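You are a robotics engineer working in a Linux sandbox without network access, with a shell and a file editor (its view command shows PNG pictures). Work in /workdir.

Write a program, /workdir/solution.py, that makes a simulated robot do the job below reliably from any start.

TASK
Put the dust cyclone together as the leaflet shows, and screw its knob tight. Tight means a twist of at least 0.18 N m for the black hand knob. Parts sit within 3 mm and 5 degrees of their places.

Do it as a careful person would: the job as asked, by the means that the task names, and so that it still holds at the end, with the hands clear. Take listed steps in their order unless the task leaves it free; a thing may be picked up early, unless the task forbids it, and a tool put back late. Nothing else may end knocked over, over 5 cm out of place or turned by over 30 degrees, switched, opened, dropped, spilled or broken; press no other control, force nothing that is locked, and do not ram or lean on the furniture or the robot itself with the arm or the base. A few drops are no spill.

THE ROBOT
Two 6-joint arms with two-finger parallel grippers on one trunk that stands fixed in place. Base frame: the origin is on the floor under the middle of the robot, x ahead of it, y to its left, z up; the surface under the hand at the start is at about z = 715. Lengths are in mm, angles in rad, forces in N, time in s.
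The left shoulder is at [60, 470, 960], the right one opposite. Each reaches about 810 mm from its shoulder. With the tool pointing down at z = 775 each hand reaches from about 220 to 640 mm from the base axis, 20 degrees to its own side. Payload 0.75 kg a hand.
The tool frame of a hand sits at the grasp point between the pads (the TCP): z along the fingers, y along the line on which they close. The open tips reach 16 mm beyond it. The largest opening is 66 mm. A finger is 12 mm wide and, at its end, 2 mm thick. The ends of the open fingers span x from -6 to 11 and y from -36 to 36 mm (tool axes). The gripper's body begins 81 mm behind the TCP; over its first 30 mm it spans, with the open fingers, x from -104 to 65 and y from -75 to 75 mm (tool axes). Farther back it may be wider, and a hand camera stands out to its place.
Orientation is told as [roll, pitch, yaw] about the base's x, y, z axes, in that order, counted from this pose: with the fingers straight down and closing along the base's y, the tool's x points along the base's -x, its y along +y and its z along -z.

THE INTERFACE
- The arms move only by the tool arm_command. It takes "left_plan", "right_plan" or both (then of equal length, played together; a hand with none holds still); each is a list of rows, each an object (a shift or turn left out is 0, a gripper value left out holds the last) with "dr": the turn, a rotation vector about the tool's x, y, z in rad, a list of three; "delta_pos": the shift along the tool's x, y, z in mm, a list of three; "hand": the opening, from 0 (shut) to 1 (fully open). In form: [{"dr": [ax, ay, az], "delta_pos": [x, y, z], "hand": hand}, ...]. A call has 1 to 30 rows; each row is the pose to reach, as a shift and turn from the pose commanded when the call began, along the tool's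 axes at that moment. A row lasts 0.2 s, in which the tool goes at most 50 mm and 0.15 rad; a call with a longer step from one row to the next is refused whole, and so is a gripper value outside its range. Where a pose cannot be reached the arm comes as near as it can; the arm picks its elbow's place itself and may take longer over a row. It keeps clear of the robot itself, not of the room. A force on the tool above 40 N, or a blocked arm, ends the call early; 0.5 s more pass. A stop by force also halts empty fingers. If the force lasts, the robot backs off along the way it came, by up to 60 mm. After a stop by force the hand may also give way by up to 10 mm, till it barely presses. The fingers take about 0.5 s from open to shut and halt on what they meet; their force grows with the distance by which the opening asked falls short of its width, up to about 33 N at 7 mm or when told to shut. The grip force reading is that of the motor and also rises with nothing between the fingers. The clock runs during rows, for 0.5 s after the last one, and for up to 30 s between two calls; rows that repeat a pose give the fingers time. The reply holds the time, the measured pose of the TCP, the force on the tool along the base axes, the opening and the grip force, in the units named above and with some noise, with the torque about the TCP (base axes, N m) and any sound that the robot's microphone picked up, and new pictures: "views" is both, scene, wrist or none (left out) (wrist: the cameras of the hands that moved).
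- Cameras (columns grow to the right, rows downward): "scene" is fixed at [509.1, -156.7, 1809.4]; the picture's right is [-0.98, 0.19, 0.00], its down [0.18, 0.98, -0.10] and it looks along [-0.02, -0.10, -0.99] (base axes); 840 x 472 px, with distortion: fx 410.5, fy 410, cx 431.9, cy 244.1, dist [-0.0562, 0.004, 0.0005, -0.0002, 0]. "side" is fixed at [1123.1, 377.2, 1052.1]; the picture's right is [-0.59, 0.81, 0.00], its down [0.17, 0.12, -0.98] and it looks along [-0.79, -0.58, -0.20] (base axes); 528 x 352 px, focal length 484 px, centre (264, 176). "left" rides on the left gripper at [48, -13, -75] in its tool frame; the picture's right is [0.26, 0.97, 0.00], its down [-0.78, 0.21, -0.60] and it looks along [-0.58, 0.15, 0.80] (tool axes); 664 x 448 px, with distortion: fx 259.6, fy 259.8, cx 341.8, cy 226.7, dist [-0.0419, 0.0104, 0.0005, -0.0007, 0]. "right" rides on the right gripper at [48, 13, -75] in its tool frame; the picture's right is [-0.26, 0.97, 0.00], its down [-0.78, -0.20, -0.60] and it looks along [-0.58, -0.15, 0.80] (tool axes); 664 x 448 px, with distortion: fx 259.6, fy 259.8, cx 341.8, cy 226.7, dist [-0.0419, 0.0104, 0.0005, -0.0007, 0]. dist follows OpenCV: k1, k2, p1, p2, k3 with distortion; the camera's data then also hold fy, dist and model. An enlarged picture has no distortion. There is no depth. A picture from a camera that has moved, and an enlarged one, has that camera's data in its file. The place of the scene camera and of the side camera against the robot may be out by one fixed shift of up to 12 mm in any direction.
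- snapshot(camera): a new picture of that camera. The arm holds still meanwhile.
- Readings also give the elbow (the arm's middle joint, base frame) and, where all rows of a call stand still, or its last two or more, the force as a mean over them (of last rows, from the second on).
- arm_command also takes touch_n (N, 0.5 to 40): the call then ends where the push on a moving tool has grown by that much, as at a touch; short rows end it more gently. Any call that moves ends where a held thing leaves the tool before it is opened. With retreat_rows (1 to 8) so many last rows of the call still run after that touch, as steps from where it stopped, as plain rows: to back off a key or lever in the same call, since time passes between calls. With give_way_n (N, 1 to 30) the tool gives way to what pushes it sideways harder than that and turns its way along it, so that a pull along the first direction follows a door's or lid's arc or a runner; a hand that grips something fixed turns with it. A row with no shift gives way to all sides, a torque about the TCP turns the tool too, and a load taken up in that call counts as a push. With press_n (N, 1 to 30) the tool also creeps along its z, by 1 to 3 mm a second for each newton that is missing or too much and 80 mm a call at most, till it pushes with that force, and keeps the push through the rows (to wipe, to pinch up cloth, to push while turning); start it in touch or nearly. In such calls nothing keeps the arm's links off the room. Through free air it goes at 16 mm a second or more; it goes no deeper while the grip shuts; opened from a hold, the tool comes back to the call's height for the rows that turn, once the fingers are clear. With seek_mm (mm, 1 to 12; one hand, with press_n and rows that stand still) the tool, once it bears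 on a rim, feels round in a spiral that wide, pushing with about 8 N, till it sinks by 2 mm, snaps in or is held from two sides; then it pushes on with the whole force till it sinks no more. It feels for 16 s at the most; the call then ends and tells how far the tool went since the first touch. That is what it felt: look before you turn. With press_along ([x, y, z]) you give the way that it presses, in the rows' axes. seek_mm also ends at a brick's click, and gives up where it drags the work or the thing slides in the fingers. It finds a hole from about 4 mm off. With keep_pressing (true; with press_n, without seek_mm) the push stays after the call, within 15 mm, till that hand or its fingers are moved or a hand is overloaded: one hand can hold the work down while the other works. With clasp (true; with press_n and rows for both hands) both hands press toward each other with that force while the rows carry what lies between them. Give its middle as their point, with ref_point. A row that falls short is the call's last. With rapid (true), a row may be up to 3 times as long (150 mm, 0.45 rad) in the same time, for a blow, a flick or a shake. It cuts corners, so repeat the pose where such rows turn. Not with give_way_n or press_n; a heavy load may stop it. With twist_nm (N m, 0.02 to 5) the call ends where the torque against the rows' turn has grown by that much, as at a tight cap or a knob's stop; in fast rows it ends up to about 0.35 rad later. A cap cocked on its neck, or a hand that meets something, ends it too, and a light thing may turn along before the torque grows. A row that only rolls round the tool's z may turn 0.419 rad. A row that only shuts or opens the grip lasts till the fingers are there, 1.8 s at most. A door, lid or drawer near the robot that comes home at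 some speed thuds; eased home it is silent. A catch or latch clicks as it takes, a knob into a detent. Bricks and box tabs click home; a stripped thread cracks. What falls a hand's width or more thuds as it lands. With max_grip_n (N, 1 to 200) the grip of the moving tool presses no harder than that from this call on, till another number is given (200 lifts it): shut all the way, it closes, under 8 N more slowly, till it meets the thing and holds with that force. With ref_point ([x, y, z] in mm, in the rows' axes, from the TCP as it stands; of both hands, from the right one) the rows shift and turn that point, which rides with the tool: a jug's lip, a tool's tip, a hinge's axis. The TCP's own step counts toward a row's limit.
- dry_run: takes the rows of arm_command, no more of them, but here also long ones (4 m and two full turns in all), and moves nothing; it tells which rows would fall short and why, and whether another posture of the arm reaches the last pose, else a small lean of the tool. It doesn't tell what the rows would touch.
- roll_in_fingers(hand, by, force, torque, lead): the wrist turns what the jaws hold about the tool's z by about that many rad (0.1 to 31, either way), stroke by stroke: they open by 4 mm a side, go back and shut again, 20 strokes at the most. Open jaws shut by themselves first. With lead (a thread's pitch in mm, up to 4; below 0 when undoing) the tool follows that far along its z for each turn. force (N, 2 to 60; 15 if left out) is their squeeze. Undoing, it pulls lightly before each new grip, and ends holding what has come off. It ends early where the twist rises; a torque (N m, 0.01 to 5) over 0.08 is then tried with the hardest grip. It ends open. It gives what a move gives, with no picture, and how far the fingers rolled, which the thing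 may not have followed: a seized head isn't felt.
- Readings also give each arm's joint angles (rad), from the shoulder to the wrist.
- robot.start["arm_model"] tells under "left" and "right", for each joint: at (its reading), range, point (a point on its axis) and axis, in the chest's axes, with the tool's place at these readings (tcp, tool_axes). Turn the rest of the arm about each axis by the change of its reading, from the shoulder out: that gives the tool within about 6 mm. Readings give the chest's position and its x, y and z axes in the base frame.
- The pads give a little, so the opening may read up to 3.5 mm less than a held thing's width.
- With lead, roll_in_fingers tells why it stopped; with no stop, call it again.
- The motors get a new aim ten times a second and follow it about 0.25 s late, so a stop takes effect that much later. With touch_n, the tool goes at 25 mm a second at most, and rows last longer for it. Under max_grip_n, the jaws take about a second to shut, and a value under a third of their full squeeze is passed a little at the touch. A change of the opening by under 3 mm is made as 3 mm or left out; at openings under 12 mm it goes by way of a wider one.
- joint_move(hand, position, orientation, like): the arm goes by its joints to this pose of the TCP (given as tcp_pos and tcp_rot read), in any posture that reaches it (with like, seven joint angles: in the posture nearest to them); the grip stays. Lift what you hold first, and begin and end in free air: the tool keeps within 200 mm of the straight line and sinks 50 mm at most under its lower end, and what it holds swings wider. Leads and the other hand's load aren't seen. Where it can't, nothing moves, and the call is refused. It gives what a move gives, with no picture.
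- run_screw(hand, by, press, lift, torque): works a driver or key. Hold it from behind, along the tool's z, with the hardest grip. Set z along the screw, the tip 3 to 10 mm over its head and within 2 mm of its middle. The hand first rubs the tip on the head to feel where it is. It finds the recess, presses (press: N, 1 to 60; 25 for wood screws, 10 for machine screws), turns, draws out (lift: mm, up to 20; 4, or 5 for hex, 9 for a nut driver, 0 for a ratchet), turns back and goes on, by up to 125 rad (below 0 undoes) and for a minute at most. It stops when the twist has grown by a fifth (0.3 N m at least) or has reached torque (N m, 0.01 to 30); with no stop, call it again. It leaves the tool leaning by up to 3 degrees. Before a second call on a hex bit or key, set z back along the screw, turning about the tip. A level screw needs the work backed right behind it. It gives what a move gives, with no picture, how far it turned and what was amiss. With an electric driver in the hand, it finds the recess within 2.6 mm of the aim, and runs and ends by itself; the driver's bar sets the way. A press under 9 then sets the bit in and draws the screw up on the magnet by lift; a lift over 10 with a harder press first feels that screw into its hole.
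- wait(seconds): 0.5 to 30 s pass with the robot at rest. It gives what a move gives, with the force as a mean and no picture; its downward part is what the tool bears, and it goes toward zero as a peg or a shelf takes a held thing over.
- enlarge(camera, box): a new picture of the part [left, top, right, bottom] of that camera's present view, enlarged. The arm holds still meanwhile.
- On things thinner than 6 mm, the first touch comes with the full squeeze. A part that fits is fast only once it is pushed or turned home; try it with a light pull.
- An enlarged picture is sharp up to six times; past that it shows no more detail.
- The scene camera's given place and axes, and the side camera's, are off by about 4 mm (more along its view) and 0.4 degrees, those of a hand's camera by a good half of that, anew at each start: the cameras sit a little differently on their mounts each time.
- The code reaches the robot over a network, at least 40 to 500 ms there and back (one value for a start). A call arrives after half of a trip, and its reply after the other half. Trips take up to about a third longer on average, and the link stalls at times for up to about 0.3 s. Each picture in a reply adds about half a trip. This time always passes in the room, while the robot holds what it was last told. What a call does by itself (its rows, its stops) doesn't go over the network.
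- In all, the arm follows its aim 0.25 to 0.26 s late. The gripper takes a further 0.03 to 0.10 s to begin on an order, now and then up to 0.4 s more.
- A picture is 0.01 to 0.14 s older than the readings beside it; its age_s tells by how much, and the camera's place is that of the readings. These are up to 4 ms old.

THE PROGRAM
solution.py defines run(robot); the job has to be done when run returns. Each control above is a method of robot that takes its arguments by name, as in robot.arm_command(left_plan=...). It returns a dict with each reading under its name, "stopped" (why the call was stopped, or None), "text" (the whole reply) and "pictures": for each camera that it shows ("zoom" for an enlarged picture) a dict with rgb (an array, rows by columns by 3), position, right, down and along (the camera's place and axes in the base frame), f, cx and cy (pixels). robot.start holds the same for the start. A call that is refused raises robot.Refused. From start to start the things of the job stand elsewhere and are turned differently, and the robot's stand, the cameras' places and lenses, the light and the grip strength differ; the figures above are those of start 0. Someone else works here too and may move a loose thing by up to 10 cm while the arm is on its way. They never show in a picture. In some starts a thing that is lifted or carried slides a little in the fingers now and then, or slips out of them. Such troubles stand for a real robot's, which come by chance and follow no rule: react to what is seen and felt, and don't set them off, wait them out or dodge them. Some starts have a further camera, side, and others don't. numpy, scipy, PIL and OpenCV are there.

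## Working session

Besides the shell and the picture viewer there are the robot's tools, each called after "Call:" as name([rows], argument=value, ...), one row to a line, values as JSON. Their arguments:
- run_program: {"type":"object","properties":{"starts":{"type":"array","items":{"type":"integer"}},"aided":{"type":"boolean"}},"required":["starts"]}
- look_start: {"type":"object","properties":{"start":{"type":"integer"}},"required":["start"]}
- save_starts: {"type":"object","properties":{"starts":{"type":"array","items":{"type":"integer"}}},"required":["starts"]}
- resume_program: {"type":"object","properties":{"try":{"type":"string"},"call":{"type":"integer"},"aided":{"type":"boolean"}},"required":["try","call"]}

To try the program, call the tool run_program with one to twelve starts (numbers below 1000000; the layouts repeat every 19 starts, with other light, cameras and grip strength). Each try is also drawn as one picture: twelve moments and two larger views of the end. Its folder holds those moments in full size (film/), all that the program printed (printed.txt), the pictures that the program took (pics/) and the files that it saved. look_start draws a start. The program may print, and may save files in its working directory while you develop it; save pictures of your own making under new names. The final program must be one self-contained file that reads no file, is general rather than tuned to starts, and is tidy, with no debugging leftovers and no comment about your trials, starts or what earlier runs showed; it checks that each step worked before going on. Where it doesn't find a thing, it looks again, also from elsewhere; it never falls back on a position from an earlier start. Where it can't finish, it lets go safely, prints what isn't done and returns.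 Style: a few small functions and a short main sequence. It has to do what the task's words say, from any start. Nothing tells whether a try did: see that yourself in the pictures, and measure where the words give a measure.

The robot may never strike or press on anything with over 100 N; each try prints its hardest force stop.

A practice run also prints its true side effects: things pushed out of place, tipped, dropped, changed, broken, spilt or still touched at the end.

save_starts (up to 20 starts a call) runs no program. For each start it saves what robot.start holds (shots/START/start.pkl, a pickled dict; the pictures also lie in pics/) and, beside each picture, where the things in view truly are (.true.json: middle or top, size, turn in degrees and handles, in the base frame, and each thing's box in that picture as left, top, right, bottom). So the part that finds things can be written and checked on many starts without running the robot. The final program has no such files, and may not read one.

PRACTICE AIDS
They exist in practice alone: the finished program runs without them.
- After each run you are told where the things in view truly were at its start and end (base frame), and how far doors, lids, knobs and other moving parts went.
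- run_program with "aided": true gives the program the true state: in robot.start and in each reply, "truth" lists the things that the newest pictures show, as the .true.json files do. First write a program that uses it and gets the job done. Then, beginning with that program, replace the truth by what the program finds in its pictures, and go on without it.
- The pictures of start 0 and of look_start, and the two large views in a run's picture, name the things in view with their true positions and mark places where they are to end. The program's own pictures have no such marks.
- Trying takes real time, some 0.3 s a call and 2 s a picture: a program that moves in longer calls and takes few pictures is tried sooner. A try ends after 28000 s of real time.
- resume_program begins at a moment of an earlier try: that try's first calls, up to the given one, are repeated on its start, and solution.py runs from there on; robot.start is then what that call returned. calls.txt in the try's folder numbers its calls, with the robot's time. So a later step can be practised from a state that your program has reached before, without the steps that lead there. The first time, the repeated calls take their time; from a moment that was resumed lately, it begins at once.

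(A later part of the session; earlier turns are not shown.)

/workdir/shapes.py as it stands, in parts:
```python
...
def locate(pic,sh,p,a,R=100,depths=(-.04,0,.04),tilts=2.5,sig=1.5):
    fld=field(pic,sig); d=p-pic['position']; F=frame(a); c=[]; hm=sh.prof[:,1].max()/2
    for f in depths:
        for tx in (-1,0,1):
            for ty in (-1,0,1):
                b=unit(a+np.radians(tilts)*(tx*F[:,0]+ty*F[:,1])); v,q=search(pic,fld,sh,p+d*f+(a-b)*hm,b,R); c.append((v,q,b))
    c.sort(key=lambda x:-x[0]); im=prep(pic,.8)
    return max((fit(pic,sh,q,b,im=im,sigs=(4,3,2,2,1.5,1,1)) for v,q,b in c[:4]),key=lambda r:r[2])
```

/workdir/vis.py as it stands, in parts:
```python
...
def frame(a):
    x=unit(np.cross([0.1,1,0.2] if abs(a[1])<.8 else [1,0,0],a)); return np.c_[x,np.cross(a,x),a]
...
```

View /workdir/tmp/a.png

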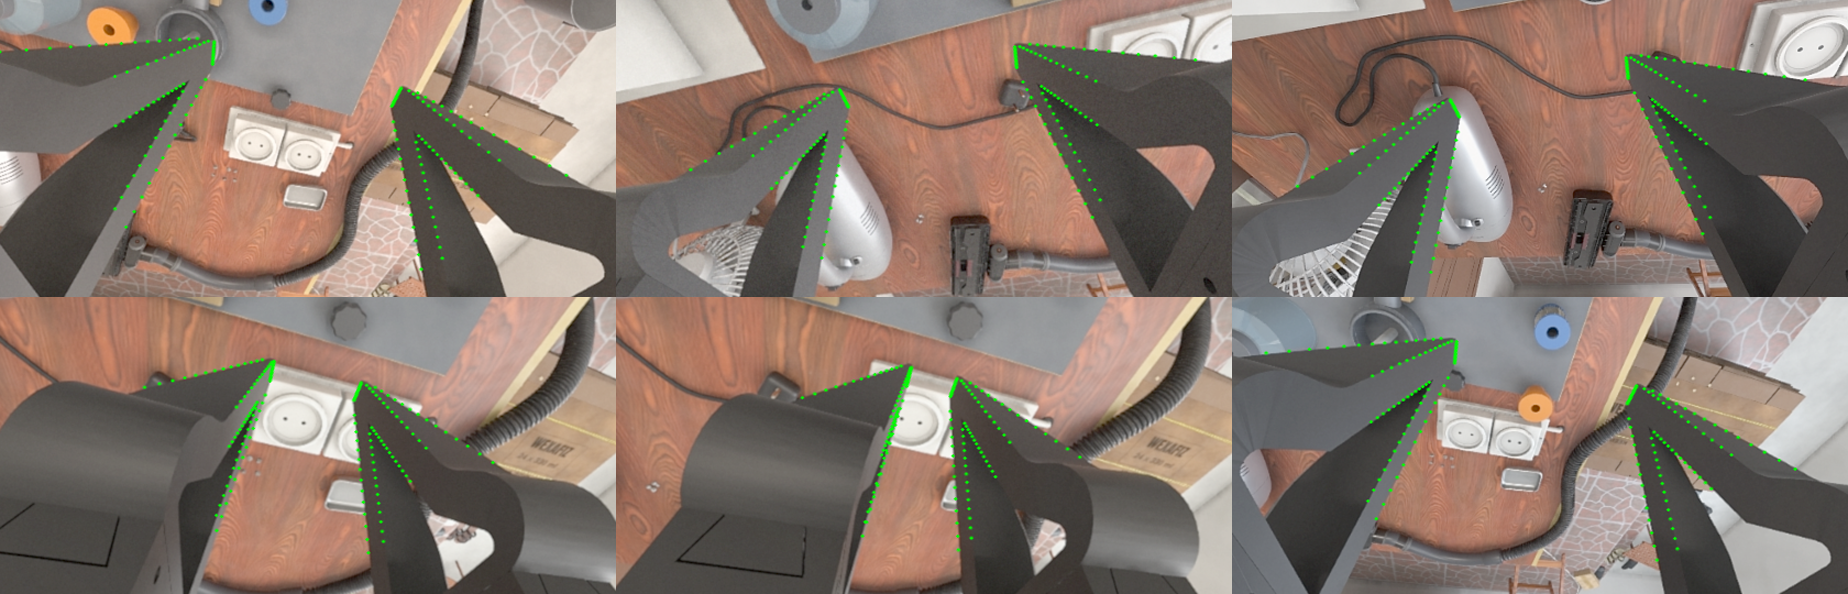

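```bash
mkdir -p /workdir/src; cd /workdir/src; cat > a_geometry.py <<'E'
"""Puts the dust cyclone together: cone, filter, sleeve and dome on the foot's post, then the knob.

Lengths are in mm and angles in rad; a pose is a 4 x 4 matrix in the base frame. Every part is a
solid of revolution whose pose is found by fitting its outline to a hand camera's picture.
"""
import itertools

import cv2
import numpy as np
from scipy.spatial.transform import Rotation

X, Y, Z = np.eye(3)
TABLE, BOARD = 715.0, 727.0  # heights of the table top and of the job board


class Trouble(Exception):
    """A step did not work."""


# ---------------------------------------------------------------- geometry

def unit(v):
    return v / np.linalg.norm(v, axis=-1, keepdims=True)


def pose(place=(0, 0, 0), turn=(0, 0, 0)):
    """The pose with this origin and this rotation vector or matrix."""
    turn, T = np.array(turn, float), np.eye(4)
    T[:3, :3], T[:3, 3] = turn if turn.ndim == 2 else cv2.Rodrigues(turn)[0], place
    return T


def apply(T, points):
    return np.asarray(points) @ T[:3, :3].T + T[:3, 3]


def rotvec(T):
    return Rotation.from_matrix(T[:3, :3]).as_rotvec()


def between(A, B):
    """B as seen from A."""
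    return np.linalg.inv(A) @ B


def turned(T, turn, pivot):
    """T turned about a point of the base frame."""
    return pose(pivot, turn) @ pose(-np.asarray(pivot)) @ T


def lean(T):
    return np.arccos(np.clip(T[2, 2], -1, 1))


def gap(A, B):
    return np.linalg.norm(A[:3, 3] - B[:3, 3])

E
cat > b_shapes.py <<'E'

# ---------------------------------------------------------------- the parts

class Shape:
    """A solid of revolution about z. A section is a loop of corners (radius, height, kind)."""
    SHARP, SMOOTH, LOBED = range(3)

    def __init__(self, sections, solids=None):
        self.sections = [np.array([(*c, self.SHARP)[:3] for c in s], float) for s in sections]
        self.solids = self.sections if solids is None else solids
        self.radius, self.height = np.concatenate(self.sections)[:, :2].max(0)
        self.inside = np.zeros((1500, 300), np.uint8)  # the section at 5 cells a millimetre
        for solid in self.solids:
            cv2.fillPoly(self.inside, [np.int32((np.array(solid)[:, :2] + [0, 140]) * 80)], 1, shift=4)
        self.inside = cv2.erode(self.inside, np.ones((3, 3), np.uint8))

    def edges(self, eye):
        """Points on the rims and silhouettes that an eye sees, and a neighbour along the edge of each."""
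        def ring(r, h, angle):
            return np.stack(np.broadcast_arrays(r * np.cos(angle), r * np.sin(angle), h), -1)

        lines = []
        for section in self.sections:
            for (r, h, kind), (r2, h2, kind2) in zip(section, np.roll(section, -1, 0)):
                if r > 0 and kind != self.SMOOTH:
                    angle = np.linspace(0, 2 * np.pi, int(np.clip(3 * r, 20, 90)), False)[:, None] + [0, .01]
                    lines.append(ring(r + (kind == self.LOBED) * LOBE * (np.cos(10 * angle) + 1), h, angle))
                if h2 > h and min(r, r2) > 0 and self.LOBED not in (kind, kind2):
                    cosine = (r + (eye[2] - h) * (r2 - r) / (h2 - h)) / np.hypot(*eye[:2])
                    s = np.arange(1, h2 - h - .5, 2)[:, None] / (h2 - h) + [0, .01]
                    for sign in (-1, 1) if abs(cosine) < 1 else ():
                        angle = np.arctan2(eye[1], eye[0]) + sign * np.arccos(cosine)
                        lines.append(ring(r + s * (r2 - r), h + s * (h2 - h), angle))
        lines = np.concatenate(lines)
        ray = lines[:, :1] + unit(eye - lines[:, :1]) * np.arange(.7, 130, 1.5)[:, None]
        column = np.minimum(np.hypot(ray[..., 0], ray[..., 1]) * 5 + .5, 299).astype(int)
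        row = np.clip(ray[..., 2] * 5 + 700.5, 0, 1499).astype(int)
        return lines[~self.inside[row, column].any(1)]


class Part:
    """A loose part: how wide and how high up it is gripped, the heights over the board at which it
    meets a narrow place on its way down, and its height when seated."""

    def __init__(self, name, shape, width, grip_height, narrows, seat):
        self.name, self.shape, self.width, self.grip_height = name, shape, width, grip_height
        self.narrows, self.seat = narrows, seat
        self.pose = None


LOBE = .85  # the knob's ten lobes stand out by twice this
FOOT = Shape([[(0, 0), (46, 0), (46, 32.8), (42.1, 32.8, 1), (42.1, 40), (40.9, 41.3), (38.3, 41.3), (38.3, 5),
               (7.1, 5), (7.1, 104.8), (3.9, 108), (3.9, 137.4, 1), (3, 140), (0, 140)]])
CONE = Shape([[(7.35, 0), (17.1, 0), (17.1, 3, 1), (27, 32, 1), (27, 44), (7.35, 44)]])
FILTER = Shape([[(7.4, 0), (23.5, 0), (23.5, 2.8), (22.8, 2.8, 1), (22.8, 49.2, 1), (23.5, 49.2), (23.5, 51.3),
                 (22.8, 52), (8.4, 52), (7.4, 50)]])
SLEEVE = Shape([[(24, 0), (27, 0), (27, 52), (24.65, 52), (24, 49.7)]])
DOME = Shape([[(42.6, 0, 1), (46, 0), (46, 68), (24, 80), (24, 94), (4.55, 94), (4.55, 80, 1), (23, 79, 1),
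               (42.6, 66, 1)]], solids=[[(4.55, 80), (24, 80), (24, 94), (4.55, 94)]])
KNOB = Shape([[(4.8, 0), (11, 0), (11, 7), (15.3, 7, 2), (15.3, 19.5, 2), (13.8, 21, 2), (0, 21), (0, 12),
               (3.8, 12, 1), (3.8, 1)]])


def make_parts():
    """The parts in the leaflet's order."""
    return [Part("cone", CONE, 54, 39, (140, 108), 5), Part("filter", FILTER, 46, 42, (140, 108), 49),
            Part("sleeve", SLEEVE, 54, 42, (101,), 49), Part("dome", DOME, 48, 89, (60, 41), 33),
            Part("knob", KNOB, 33, 15, (140,), 127)]


def stack_shape(parts):
    """The foot with these parts seated on it."""
    def raised(loops, by):
        return [np.array(loop) + np.array([0, by, 0])[:len(loop[0])] for loop in loops]

    return Shape(FOOT.sections + [s for p in parts for s in raised(p.shape.sections, p.seat)],
                 FOOT.solids + [s for p in parts for s in raised(p.shape.solids, p.seat)])

E
cat > c_vision.py <<'E'

# ---------------------------------------------------------------- seeing

# Straight edges of a finger in the tool frame, with y counted from half the opening.
FINGER = np.array([[(-2.7, .4, 17.1), (7.4, .4, 17.1)], [(-2.7, .4, 17.1), (-23.3, 6, -41)],
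                   [(7.4, .4, 17.1), (17.9, 5.5, -36)], [(1.2, 2.1, -1.3), (-13.2, 6, -41)],
                   [(1.2, 2.1, -1.3), (8.1, 5.5, -36)], [(7.4, 1.8, 17.1), (17.9, 25.5, -36)]])


def finger_edges(width):
    edges = FINGER + width / 2 * Y
    return np.array([edges, edges * [1, -1, 1]])


def camera_pose(picture):
    return pose(picture["position"], np.c_[picture["right"], picture["down"], picture["along"]])


def project(lens, points):
    """Pixels of points that are given in the camera's frame."""
    xy = points[..., :2] / np.maximum(points[..., 2:], 1)
    k1, k2 = lens.get("dist", (0, 0))[:2]
    r2 = (xy ** 2).sum(-1, keepdims=True)
    return xy * (1 + k1 * r2 + k2 * r2 ** 2) * [lens["f"], lens.get("fy", lens["f"])] + [lens["cx"], lens["cy"]]


def sample(image, pixels):
    return cv2.remap(image, np.float32(pixels), None, cv2.INTER_LINEAR, borderMode=cv2.BORDER_REPLICATE)


def doubled(normals):
    """Directions as vectors at twice their angle, so that opposite ones are alike."""
    return np.stack([normals[..., 0] ** 2 - normals[..., 1] ** 2, 2 * normals[..., 0] * normals[..., 1]], -1)


class View:
    """A hand camera's picture with the true poses of the camera and the tool."""

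    def __init__(self, picture, camera, tool, width=None):
        self.lens, self.camera, self.tool = picture, camera, tool
        self.rgb = np.float32(picture["rgb"])
        self.log = cv2.GaussianBlur(np.log(self.rgb + 25), (0, 0), .8)
        self.fields = {}
        self.free = np.zeros(self.rgb.shape[:2], np.uint8)  # where no finger and no border is
        self.free[3:-3, 3:-3] = 1
        for finger in finger_edges(width) if width is not None else ():
            corners = np.r_[finger[:, 0], finger[:, 1], finger[:, 1] * 1.4 - finger[:, 0] * .4]
            hull = cv2.convexHull(np.int32(self.pixels(apply(tool, corners))))
            cv2.fillConvexPoly(self.free, hull, 0)
            cv2.polylines(self.free, [hull], True, 0, 7)

    def pixels(self, points):
        return project(self.lens, (points - self.camera[:3, 3]) @ self.camera[:3, :3])

    def scale(self, point):
        """Pixels a millimetre at this point."""
        return self.lens["f"] / ((point - self.camera[:3, 3]) @ self.camera[:3, 2])

    def shows(self, pixels):
        column, row = np.clip(np.int32(pixels), 0, np.array(self.free.shape[::-1]) - 1).T
        return self.free[row, column] > 0

    def trace(self, lines):
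        """The points of these edges that are in sight, their pixels and the edges' normals there."""
        pixels = self.pixels(lines)
        seen = self.shows(pixels[:, 0])
        return lines[seen, 0], pixels[seen, 0], unit(pixels[seen, 1] - pixels[seen, 0])[:, ::-1] * [-1, 1]

    def outline(self, shape, T):
        return self.trace(apply(T, shape.edges(between(T, self.camera)[:3, 3])))

    def field(self, shrink):
        """Where edges run and which way, in the picture made smaller by a factor."""
        if shrink not in self.fields:
            small = cv2.resize(self.log, None, fx=1 / shrink, fy=1 / shrink, interpolation=cv2.INTER_AREA)
            gradient = np.stack([cv2.Sobel(small, -1, 1, 0), cv2.Sobel(small, -1, 0, 1)], -1) / 8
            strength = (gradient ** 2).sum((2, 3))[..., None] + .025 ** 2
            self.fields[shrink] = cv2.GaussianBlur(doubled(gradient).sum(2) / strength, (0, 0), .8)
        return self.fields[shrink]

    def nearest_edges(self, pixels, normals, spread):
        """For each pixel, how far along its normal the likeliest edge lies, and how clear that is."""
        steps = np.arange(-int(2.5 * spread) - 3, int(2.5 * spread) + 4)
        across = pixels[:, None] + normals[:, None] * steps[:, None]
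        strip = np.mean([sample(self.log, across + normals[:, None, ::-1] * [k, -k]) for k in (-2, -1, 0, 1, 2)], 0)
        slope = np.linalg.norm(strip[:, 2:] - strip[:, :-2], axis=2) / 2
        before, here, after = slope[:, :-2], slope[:, 1:-1], slope[:, 2:]
        peak = (here >= before) & (here > after)
        offset = steps[2:-2] + peak * (before - after) / (2 * np.minimum(before + after - 2 * here, -1e-9))
        clear = peak * here ** 2 / (here ** 2 + .02 ** 2)
        best = np.arange(len(pixels)), np.argmax(clear * np.exp(-.5 * (offset / spread) ** 2), 1)
        return offset[best], clear[best]


def search(view, shape, T, reach):
    """Slides the outline over the picture by up to reach mm: the best score and its pose."""
    points, pixels, normals = view.outline(shape, T)
    if len(points) < 30:
        return 0, T
    middle, eye = points.mean(0), view.camera[:3, 3]
    shrink = max(1, round(.7 * view.scale(middle)))
    margin = int(reach * view.scale(middle) / shrink) + 1
    cells = np.int32((pixels + .5) / shrink)
    (left, top), (width, height) = cells.min(0), np.ptp(cells, axis=0) + 1
    stencil = np.zeros((height, width, 2), np.float32)
    np.add.at(stencil, (cells[:, 1] - top, cells[:, 0] - left), doubled(normals) / (len(cells) + 20))
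    field = cv2.copyMakeBorder(view.field(shrink), margin, margin + 1, margin, margin + 1, cv2.BORDER_CONSTANT)
    scores = cv2.matchTemplate(field[top:top + height + 2 * margin, left:left + width + 2 * margin], stencil,
                               cv2.TM_CCORR)
    _, score, _, best = cv2.minMaxLoc(scores)
    shift = view.camera[:3, :2] @ (np.array(best) - margin) * shrink / view.scale(middle)
    return score, turned(T, np.cross(unit(middle - eye), unit(middle + shift - eye)), eye)


def fit(view, shape, T, spreads=(4, 3, 2, 2, 1.5, 1, 1)):
    """Pulls the outline onto the picture's edges: the share of it that is borne out, and the pose."""
    for spread in spreads:
        points, pixels, normals = view.outline(shape, T)
        if len(points) < 30:
            return 0, T
        offset, clear = view.nearest_edges(pixels, normals, spread)
        middle = points.mean(0)
        motions = [X, Y, Z] + [np.cross(axis, points - middle) / 50 for axis in (X, Y, Z)]
        effect = np.stack([((view.pixels(points + m / 10) - pixels) * normals).sum(1) * 10 for m in motions], 1)
        step = np.zeros(6)
        for _ in range(5):
            weight = clear / (1 + (2 * (offset - effect @ step) / spread) ** 2) ** 2
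            step = np.linalg.solve(effect.T * weight @ effect + np.diag([.01] * 3 + [.1] * 3),
                                   effect.T @ (weight * offset))
        T = pose(step[:3]) @ turned(T, step[3:] / 50, middle)
    return weight.mean(), T


def locate(view, shape, T, reach, sway=0):
    """The quality and pose of a shape that lies within reach mm and sway rad of T."""
    middle = apply(T, shape.height / 2 * Z)
    ray = unit(middle - view.camera[:3, 3])
    sways = np.linspace(-sway, sway, 2 * int(np.ceil(sway * shape.height / 5)) + 1)
    depths = np.linspace(-1, 1, 2 * int(np.ceil(min(reach, 12) / 6)) + 1) * min(reach, 12)
    spins = np.arange(4) * np.pi / 20 if shape is KNOB else [0]
    guesses = [pose(ray * depth) @ turned(T, T[:3, :2] @ (a, b), middle) @ pose(turn=spin * Z)
               for a, b, depth, spin in itertools.product(sways, sways, depths, spins)]
    found = sorted((search(view, shape, guess, reach) for guess in guesses), key=lambda f: -f[0])
    return max((fit(view, shape, guess) for _, guess in found[:5]), key=lambda f: f[0])


def mount_error(view, width):
    """How far the camera sits from its stated place on the tool, told by where it sees the fingers."""
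    ends = finger_edges(width).reshape(-1, 1, 2, 3)
    share = (np.linspace(.1, .9, 14)[:, None] + [0, .01])[..., None]
    lines = (ends[:, :, :1] * (1 - share) + ends[:, :, 1:] * share).reshape(-1, 2, 3)
    error = np.zeros(3)
    for step, count in ((1, 9), (.25, 4)):
        points, _, normals = view.trace(apply(view.tool, lines - error))
        shifts = step * np.array(list(itertools.product(range(-count, count + 1), repeat=3)))
        pixels = view.pixels(points - (shifts @ view.tool[:3, :3].T)[:, None])
        shrink = 2 if step == 1 else 1
        scores = (sample(view.field(shrink), (pixels + .5) / shrink - .5) * doubled(normals)).sum((1, 2))
        error = error + shifts[scores.argmax()]
    return error

E
cat > d_arm.py <<'E'

# ---------------------------------------------------------------- the arms

UPPER_ARM, FOREARM, HAND, CRANK = 305.9, 300.0, 199.7, .1959
FRICTION = np.array([4.5, 11, 7, 4, 3, 5]) / 1000  # how far each joint trails its aim
OPEN = 66.0
GRIP = np.array([2.4, 0, 10])  # the middle of the pads, in the tool frame


class Arm:
    """An arm whose joint offsets and camera mount are worked out from its own pictures."""

    def __init__(self, robot, side):
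        self.robot, self.side, self.sign = robot, side, 1 if side == "right" else -1
        model = robot.start["arm_model"][side]
        self.shoulder = np.add(model["point"][1], robot.start["chest position"])
        self.limits = np.delete(model["range"], 2, 0).T
        self.offsets, self.sightings = np.zeros(6), []
        self.read(robot.start)
        self.aim = self.joints.copy()
        self.lens = robot.start["pictures"][side]
        self.stated_mount = self.mount = between(self.reading, camera_pose(self.lens))
        view = View(self.lens, camera_pose(self.lens), self.reading)
        self.mount = pose(mount_error(view, self.width)) @ self.stated_mount

    def forward(self, q):
        swing, pitch = pose(self.shoulder, self.sign * q[0] * Z), pose(turn=(q[1] + CRANK) * Y)
        wrist = swing @ pitch @ pose(UPPER_ARM * Z, (q[2] - CRANK) * Y) @ pose(FOREARM * Z, self.sign * q[3] * Z)
        return wrist @ pose(turn=q[4] * Y) @ pose(HAND * Z, self.sign * q[5] * Z)

    def stretch(self, T):
        """The distance from the shoulder to the wrist."""
        return np.linalg.norm(apply(T, -HAND * Z) - self.shoulder)

    def inverse(self, T):
        x, y, z = apply(T, -HAND * Z) - self.shoulder
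        bend = np.arccos(np.clip((self.stretch(T) ** 2 - UPPER_ARM ** 2 - FOREARM ** 2)
                                 / (2 * UPPER_ARM * FOREARM), -1, 1))
        upper = np.arctan2(np.hypot(x, y), z) - np.arctan2(FOREARM * np.sin(bend), UPPER_ARM + FOREARM * np.cos(bend))
        swing = np.arctan2(y, x)
        R = between(pose(turn=swing * Z) @ pose(turn=(upper + bend) * Y), T)
        wrist = np.arctan2(R[1, 2], R[0, 2]), np.arccos(np.clip(R[2, 2], -1, 1)), np.arctan2(R[2, 1], -R[2, 0])
        return np.array([swing, upper - CRANK, bend + CRANK, *wrist]) * [self.sign, 1, 1, self.sign, 1, self.sign]

    def read(self, reply):
        self.joints = np.delete(reply[self.side + "_joint angles"], 2)
        turn = Rotation.from_euler("xyz", reply[self.side + "_tcp_rot"]).as_matrix() * [-1, 1, -1]
        self.reading = pose(reply[self.side + "_tcp_pos"], turn)
        self.width, self.reply = reply[self.side + "_width"], reply

    def true(self, reading):
        return self.forward(self.joints + self.offsets) @ between(self.forward(self.joints), reading)

    @property
    def pose(self):
        return self.true(self.reading)

    def look(self, shape=None, T=None, margin=0):
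        """A picture from the hand's camera: all of it, or enlarged round a shape."""
        if shape is None:
            picture = self.robot.snapshot(camera=self.side)["pictures"][self.side]
        else:
            rims = [(r * np.cos(a), r * np.sin(a), h) for r, h, _ in np.concatenate(shape.sections) for a in range(7)]
            points = apply(between(self.pose @ self.mount, T), rims)
            pixels, pad = project(self.lens, points), margin * self.lens["f"] / max(points[:, 2].mean(), 50)
            size = np.array(self.lens["rgb"].shape[1::-1])
            low = np.clip(pixels.min(0) - pad, 0, size - 60)
            high = np.clip(pixels.max(0) + pad, low + 60, size)
            picture = self.robot.enlarge(camera=self.side, box=[int(v) for v in (*low, *high)])["pictures"]["zoom"]
        tool = self.true(camera_pose(picture) @ np.linalg.inv(self.stated_mount))
        return View(picture, tool @ self.mount, tool, self.width)

    def command(self, path, **options):
        """Sends the aim through these joint angles or poses."""
        start = self.forward(self.aim)
        steps = [between(start, T) for T in path]
        rows = [{"delta_pos": T[:3, 3].tolist(), "dr": rotvec(T).tolist()} for T in steps]
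        self.read(self.robot.arm_command(**{self.side + "_plan": rows}, **options))
        self.aim = self.inverse(path[-1])

    def ease(self):
        """In free air the aim lies no farther from the joints than their friction allows."""
        here = self.inverse(self.reading)
        self.aim = here + np.clip(self.aim - here, -1.3 * FRICTION, 1.3 * FRICTION)

    def step(self, goal, speed=15, extra=(0, 0, 0), **options):
        """One straight move toward a true pose, with the aim put ahead by each joint's friction."""
        here = self.inverse(self.reading)
        change = self.inverse(goal) - self.inverse(self.pose)
        end = pose(extra) @ self.forward(here + change + FRICTION * np.clip(change / .004, -1, 1))
        start = self.forward(self.aim)
        shift, turn = end[:3, 3] - start[:3, 3], rotvec(between(start, end))
        count = int(np.clip(max(np.linalg.norm(shift) / speed, np.linalg.norm(turn) / .1), 1, 29)) + 1
        self.command([pose(shift * s) @ start @ pose(turn=turn * s) for s in np.arange(1, count + 1) / count],
                     **options)

    def move(self, goal, within=4.0, point=GRIP, speed=15, tries=8):
        """Moves in free air till a point of the tool is at its goal; the height counts half."""
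        for _ in range(tries):
            self.step(goal, speed)
            self.ease()
            miss = np.linalg.norm((apply(self.pose, point) - apply(goal, point)) * [1, 1, .5])
            if miss < within:
                break
        return miss

    def travel(self, goal, height):
        """A long move by the joints, with the tool no lower than a height on the way."""
        def raised(T):
            return pose(max(0, height - T[2, 3]) * Z) @ T

        if self.pose[2, 3] < height - 10:
            self.move(self.within_reach(raised(self.pose)), 15, speed=25)
        start, end = self.aim, self.inverse(self.within_reach(raised(goal))) - self.offsets
        count = int(max(np.abs(end - start).sum() / .13, np.abs(end - start)[:3].max() / .05)) + 2
        path = [self.forward(start + (end - start) * (1 - np.cos(np.pi * s)) / 4 + (end - start) * s / 2)
                for s in np.arange(1, count + 1) / count]
        floor = np.linspace(self.forward(start)[2, 3], path[-1][2, 3], count + 1)[1:]
        path = [self.within_reach(pose(max(0, z - T[2, 3]) * Z) @ T, 603) for T, z in zip(path, floor)]
        for first in range(0, count, 20):
            self.command(path[first:first + 20])
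        self.ease()
        self.move(goal, speed=25)

    def within_reach(self, T, limit=595):
        """T drawn in toward the shoulder, level, as far as the arm's length asks."""
        out = apply(T, -HAND * Z) - self.shoulder
        excess = np.hypot(*out[:2]) - np.sqrt(limit ** 2 - out[2] ** 2)
        return pose(-max(0, excess) * unit(out * [1, 1, 0])) @ T

    def fingers(self, width, force=200):
        rows = [{"hand": float(np.clip(width / OPEN, 0, 1))}] * 2
        self.read(self.robot.arm_command(**{self.side + "_plan": rows}, max_grip_n=force))


def calibrate(arms):
    """Finds the joint offsets with which all sightings show the foot upright, on the board and in one place."""
    def foot(arm, offsets, joints, seen):
        T = arm.forward(joints + offsets) @ seen
        return np.r_[apply(T, 100 * Z), 200 * T[:2, 2]]

    for _ in range(3):
        rows, wanted = [np.diag([30] * 12 + [0, 0, .5])], [np.r_[-30 * arms[0].offsets, -30 * arms[1].offsets, 0, 0, 0]]
        for k, arm in enumerate(arms):
            for sighting in arm.sightings:
                now, row = foot(arm, arm.offsets, *sighting), np.zeros((5, 15))
                row[:, 6 * k:6 * k + 6] = np.transpose([foot(arm, arm.offsets + d / 1000, *sighting) - now
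                                                        for d in np.eye(6)]) * 1000
                row[:3, 12:] = -np.eye(3)
                rows.append(row)
                wanted.append(np.array([0, 0, BOARD + 100, 0, 0]) - now)
        change = np.linalg.lstsq(np.concatenate(rows), np.concatenate(wanted), rcond=None)[0]
        for k, arm in enumerate(arms):
            arm.offsets = arm.offsets + change[6 * k:6 * k + 6]
    return pose(change[12:] + BOARD * Z)

E
cd ..; cat > build.py <<'E'
import glob
def source(): return ''.join(open(f).read() for f in sorted(glob.glob('/workdir/src/[a-z]_*.py')))
if __name__=='__main__': open('/workdir/job.py','w').write(source())
E
python3 build.py; cat > tmp/a.py <<'E'
import sys,pickle,time; sys.path[:0]=['tmp','.']
from job import *
np.set_printoptions(suppress=True,linewidth=200,precision=2)
class R: pass
for n in (0,2,5,7,17):
    r=R(); r.start=pickle.load(open(f'shots/{n}/start.pkl','rb'))
    for s in('left','right'):
        t=time.time(); a=Arm(r,s); D=between(a.reading,a.forward(a.joints))
        print(n,s,D[:3,3],rotvec(D)*1000,(a.inverse(a.reading)-a.joints)*1000,(a.mount-a.stated_mount)[:3,3],round(time.time()-t,2))
D=pickle.load(open('tmp/foot.pkl','rb')); Q=[]
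t=time.time()
for e in D[:40]:
    s=e['tag'][0]; v=View(e['z'],camera_pose(e['z']),np.eye(4)); q,T=locate(v,FOOT,pose(e['p0']),35,.07); Q.append((q,e['q']))
print(np.array(Q).T,time.time()-t)
E
python3 tmp/a.py
```

```text
0 left [ 0.06  0.19 -0.84] [ 0.3  -0.96 -0.12] [-0.08  0.94  1.57  0.55 -1.67 -0.14] [-2.25  1.5   0.25] 0.2
0 right [-0.02 -0.48 -0.03] [2.35 1.82 0.09] [ 0.77 -0.84  1.19  0.14 -3.32  0.69] [-3.    1.75 -0.25] 0.11
2 left [-0.2   0.16 -0.8 ] [ 0.82  1.23 -1.13] [ 1.36 -0.1   2.81 -1.44 -2.86  0.24] [ 5.25  0.25 -5.  ] 0.11
2 right [-0.01 -0.31 -0.05] [ 1.48  0.92 -1.8 ] [ 0.36 -0.39  0.72  0.21 -2.07  2.15] [ 2.25 -1.   -2.25] 0.11
5 left [ 0.17 -0.21  0.46] [0.68 1.35 1.96] [ 0.03 -0.35 -1.11 -1.39  0.85  1.93] [ 3.75  3.   -2.  ] 0.11
5 right [ 0.09 -0.18  0.18] [ 1.85  0.85 -0.  ] [-0.1  -0.81  0.7   0.41 -1.89 -0.12] [ 2.   -0.25 -4.5 ] 0.11
7 left [ 0.25  0.18 -0.49] [-0.23  1.07 -0.08] [ 0.22  0.27  1.31 -0.49 -2.56  0.11] [ 3.75 -3.25 -4.  ] 0.11
7 right [ 0.16  0.33 -0.01] [0.28 0.4  0.01] [-0.55 -1.34  2.34 -0.18 -1.45 -0.58] [-2.25 -1.5   5.5 ] 0.11
17 left [ 0.37 -0.21 -0.4 ] [ 1.67 -0.53  1.69] [-0.68  1.48 -0.82 -0.65  0.97  1.06] [-1.75  0.5   4.  ] 0.11
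17 right [-0.23 -0.37  0.17] [1.28 0.96 0.13] [ 0.88 -0.66  0.41  0.05 -1.36  0.75] [ 3.  -1.  -4.5] 0.11
[[0.49 0.48 0.43 0.49 0.5  0.47 0.49 0.5  0.48 0.46 0.49 0.48 0.48 0.48 0.53 0.55 0.57 0.55 0.39 0.5  0.55 0.54 0.55 0.57 0.53 0.54 0.36 0.28 0.52 0.48 0.48 0.48 0.45 0.47 0.47 0.48 0.5  0.47 0.47
  0.49]
 [0.38 0.32 0.39 0.48 0.45 0.36 0.32 0.37 0.35 0.4  0.46 0.33 0.34 0.34 0.53 0.54 0.57 0.56 0.32 0.29 0.25 0.54 0.55 0.56 0.53 0.54 0.35 0.32 0.52 0.47 0.48 0.48 0.44 0.47 0.48 0.47 0.5  0.48 0.47
  0.49]] 46.38507914543152
```

```bash
cd /workdir && ls -la . src tmp runs && cat build.py && cat src/a_geometry.py src/b_shapes.py
```

```text
.:
total 84
drwxr-xr-x  9 agent agent  4096 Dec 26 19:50 .
drwxr-xr-x 22 root  root   4096 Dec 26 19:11 ..
drwxr-xr-x  2 agent agent  4096 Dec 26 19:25 __pycache__
-rw-r--r--  1 agent agent   180 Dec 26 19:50 build.py
-rw-r--r--  1 agent agent  2711 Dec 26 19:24 dev.py
-rw-r--r--  1 agent agent 22621 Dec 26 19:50 job.py
drwxr-xr-x  2 agent agent  4096 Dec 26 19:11 pics
drwxr-xr-x 13 agent agent  4096 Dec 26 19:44 runs
-rw-r--r--  1 agent agent  1379 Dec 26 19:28 shapes.py
drwxr-xr-x 21 agent agent  4096 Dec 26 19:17 shots
-rw-r--r--  1 agent agent  1071 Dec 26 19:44 solution.py
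drwxr-xr-x  2 agent agent  4096 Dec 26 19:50 src
drwxr-xr-x  3 agent agent  4096 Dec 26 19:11 start0
drwxr-xr-x  2 agent agent  4096 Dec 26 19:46 tmp
-rw-r--r--  1 agent agent  4860 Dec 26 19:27 vis.py

runs:
total 52
drwxr-xr-x 13 agent agent 4096 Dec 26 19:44 .
drwxr-xr-x  9 agent agent 4096 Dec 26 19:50 ..
drwxr-xr-x  4 agent agent 4096 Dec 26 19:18 002_start9
drwxr-xr-x  4 agent agent 4096 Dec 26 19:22 003_start0
drwxr-xr-x  4 agent agent 4096 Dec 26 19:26 004_start13
drwxr-xr-x  4 agent agent 4096 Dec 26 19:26 004_start16
drwxr-xr-x  4 agent agent 4096 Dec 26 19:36 005_start0
drwxr-xr-x  4 agent agent 4096 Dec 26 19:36 005_start7
drwxr-xr-x  4 agent agent 4096 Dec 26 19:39 006_start15
drwxr-xr-x  4 agent agent 4096 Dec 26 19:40 006_start17
drwxr-xr-x  4 agent agent 4096 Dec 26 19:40 006_start5
drwxr-xr-x  4 agent agent 4096 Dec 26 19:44 007_start10
drwxr-xr-x  4 agent agent 4096 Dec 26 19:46 008_start7

src:
total 44
drwxr-xr-x 2 agent agent 4096 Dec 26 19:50 .
drwxr-xr-x 9 agent agent 4096 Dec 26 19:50 ..
-rw-r--r-- 1 agent agent 1453 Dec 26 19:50 a_geometry.py
-rw-r--r-- 1 agent agent 4381 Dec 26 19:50 b_shapes.py
-rw-r--r-- 1 agent agent 8440 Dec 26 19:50 c_vision.py
-rw-r--r-- 1 agent agent 8347 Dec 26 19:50 d_arm.py

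tmp:
total 106196
drwxr-xr-x 2 agent agent     4096 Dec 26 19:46 .
drwxr-xr-x 9 agent agent     4096 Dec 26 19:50 ..
-rw-r--r-- 1 agent agent  1655111 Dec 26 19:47 a.png
-rw-r--r-- 1 agent agent      710 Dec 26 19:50 a.py
-rw-r--r-- 1 agent agent  4437703 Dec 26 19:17 all_scene.png
-rw-r--r-- 1 agent agent  4895244 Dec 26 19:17 all_side.png
-rw-r--r-- 1 agent agent  2840122 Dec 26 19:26 b.png
-rw-r--r-- 1 agent agent      967 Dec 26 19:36 b.py
-rw-r--r-- 1 agent agent     1059 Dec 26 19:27 calib0.py
-rw-r--r-- 1 agent agent     2988 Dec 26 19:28 calib1.py
-rw-r--r-- 1 agent agent     2927 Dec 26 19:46 fing.py
-rw-r--r-- 1 agent agent 75027727 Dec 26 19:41 foot.pkl
-rw-r--r-- 1 agent agent      853 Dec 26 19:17 mont.py
-rw-r--r-- 1 agent agent      957 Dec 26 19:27 rect.py
-rw-r--r-- 1 agent agent 19836154 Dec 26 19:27 views.pkl
import glob
def source(): return ''.join(open(f).read() for f in sorted(glob.glob('/workdir/src/[a-z]_*.py')))
if __name__=='__main__': open('/workdir/job.py','w').write(source())
"""Puts the dust cyclone together: cone, filter, sleeve and dome on the foot's post, then the knob.

Lengths are in mm and angles in rad; a pose is a 4 x 4 matrix in the base frame. Every part is a
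solid of revolution whose pose is found by fitting its outline to a hand camera's picture.
"""
import itertools

import cv2
import numpy as np
from scipy.spatial.transform import Rotation

X, Y, Z = np.eye(3)
TABLE, BOARD = 715.0, 727.0  # heights of the table top and of the job board


class Trouble(Exception):
    """A step did not work."""


# ---------------------------------------------------------------- geometry

def unit(v):
    return v / np.linalg.norm(v, axis=-1, keepdims=True)


def pose(place=(0, 0, 0), turn=(0, 0, 0)):
    """The pose with this origin and this rotation vector or matrix."""
    turn, T = np.array(turn, float), np.eye(4)
    T[:3, :3], T[:3, 3] = turn if turn.ndim == 2 else cv2.Rodrigues(turn)[0], place
    return T


def apply(T, points):
    return np.asarray(points) @ T[:3, :3].T + T[:3, 3]


def rotvec(T):
    return Rotation.from_matrix(T[:3, :3]).as_rotvec()


def between(A, B):
    """B as seen from A."""
    return np.linalg.inv(A) @ B


def turned(T, turn, pivot):
    """T turned about a point of the base frame."""
    return pose(pivot, turn) @ pose(-np.asarray(pivot)) @ T


def lean(T):
    return np.arccos(np.clip(T[2, 2], -1, 1))


def gap(A, B):
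    return np.linalg.norm(A[:3, 3] - B[:3, 3])


# ---------------------------------------------------------------- the parts

class Shape:
    """A solid of revolution about z. A section is a loop of corners (radius, height, kind)."""
    SHARP, SMOOTH, LOBED = range(3)

    def __init__(self, sections, solids=None):
        self.sections = [np.array([(*c, self.SHARP)[:3] for c in s], float) for s in sections]
        self.solids = self.sections if solids is None else solids
        self.radius, self.height = np.concatenate(self.sections)[:, :2].max(0)
        self.inside = np.zeros((1500, 300), np.uint8)  # the section at 5 cells a millimetre
        for solid in self.solids:
            cv2.fillPoly(self.inside, [np.int32((np.array(solid)[:, :2] + [0, 140]) * 80)], 1, shift=4)
        self.inside = cv2.erode(self.inside, np.ones((3, 3), np.uint8))

    def edges(self, eye):
        """Points on the rims and silhouettes that an eye sees, and a neighbour along the edge of each."""
        def ring(r, h, angle):
            return np.stack(np.broadcast_arrays(r * np.cos(angle), r * np.sin(angle), h), -1)

        lines = []
        for section in self.sections:
            for (r, h, kind), (r2, h2, kind2) in zip(section, np.roll(section, -1, 0)):
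                if r > 0 and kind != self.SMOOTH:
                    angle = np.linspace(0, 2 * np.pi, int(np.clip(3 * r, 20, 90)), False)[:, None] + [0, .01]
                    lines.append(ring(r + (kind == self.LOBED) * LOBE * (np.cos(10 * angle) + 1), h, angle))
                if h2 > h and min(r, r2) > 0 and self.LOBED not in (kind, kind2):
                    cosine = (r + (eye[2] - h) * (r2 - r) / (h2 - h)) / np.hypot(*eye[:2])
                    s = np.arange(1, h2 - h - .5, 2)[:, None] / (h2 - h) + [0, .01]
                    for sign in (-1, 1) if abs(cosine) < 1 else ():
                        angle = np.arctan2(eye[1], eye[0]) + sign * np.arccos(cosine)
                        lines.append(ring(r + s * (r2 - r), h + s * (h2 - h), angle))
        lines = np.concatenate(lines)
        ray = lines[:, :1] + unit(eye - lines[:, :1]) * np.arange(.7, 130, 1.5)[:, None]
        column = np.minimum(np.hypot(ray[..., 0], ray[..., 1]) * 5 + .5, 299).astype(int)
        row = np.clip(ray[..., 2] * 5 + 700.5, 0, 1499).astype(int)
        return lines[~self.inside[row, column].any(1)]


class Part:
    """A loose part: how wide and how high up it is gripped, the heights over the board at which it
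    meets a narrow place on its way down, and its height when seated."""

    def __init__(self, name, shape, width, grip_height, narrows, seat):
        self.name, self.shape, self.width, self.grip_height = name, shape, width, grip_height
        self.narrows, self.seat = narrows, seat
        self.pose = None


LOBE = .85  # the knob's ten lobes stand out by twice this
FOOT = Shape([[(0, 0), (46, 0), (46, 32.8), (42.1, 32.8, 1), (42.1, 40), (40.9, 41.3), (38.3, 41.3), (38.3, 5),
               (7.1, 5), (7.1, 104.8), (3.9, 108), (3.9, 137.4, 1), (3, 140), (0, 140)]])
CONE = Shape([[(7.35, 0), (17.1, 0), (17.1, 3, 1), (27, 32, 1), (27, 44), (7.35, 44)]])
FILTER = Shape([[(7.4, 0), (23.5, 0), (23.5, 2.8), (22.8, 2.8, 1), (22.8, 49.2, 1), (23.5, 49.2), (23.5, 51.3),
                 (22.8, 52), (8.4, 52), (7.4, 50)]])
SLEEVE = Shape([[(24, 0), (27, 0), (27, 52), (24.65, 52), (24, 49.7)]])
DOME = Shape([[(42.6, 0, 1), (46, 0), (46, 68), (24, 80), (24, 94), (4.55, 94), (4.55, 80, 1), (23, 79, 1),
               (42.6, 66, 1)]], solids=[[(4.55, 80), (24, 80), (24, 94), (4.55, 94)]])
KNOB = Shape([[(4.8, 0), (11, 0), (11, 7), (15.3, 7, 2), (15.3, 19.5, 2), (13.8, 21, 2), (0, 21), (0, 12),
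               (3.8, 12, 1), (3.8, 1)]])


def make_parts():
    """The parts in the leaflet's order."""
    return [Part("cone", CONE, 54, 39, (140, 108), 5), Part("filter", FILTER, 46, 42, (140, 108), 49),
            Part("sleeve", SLEEVE, 54, 42, (101,), 49), Part("dome", DOME, 48, 89, (60, 41), 33),
            Part("knob", KNOB, 33, 15, (140,), 127)]


def stack_shape(parts):
    """The foot with these parts seated on it."""
    def raised(loops, by):
        return [np.array(loop) + np.array([0, by, 0])[:len(loop[0])] for loop in loops]

    return Shape(FOOT.sections + [s for p in parts for s in raised(p.shape.sections, p.seat)],
                 FOOT.solids + [s for p in parts for s in raised(p.shape.solids, p.seat)])
```

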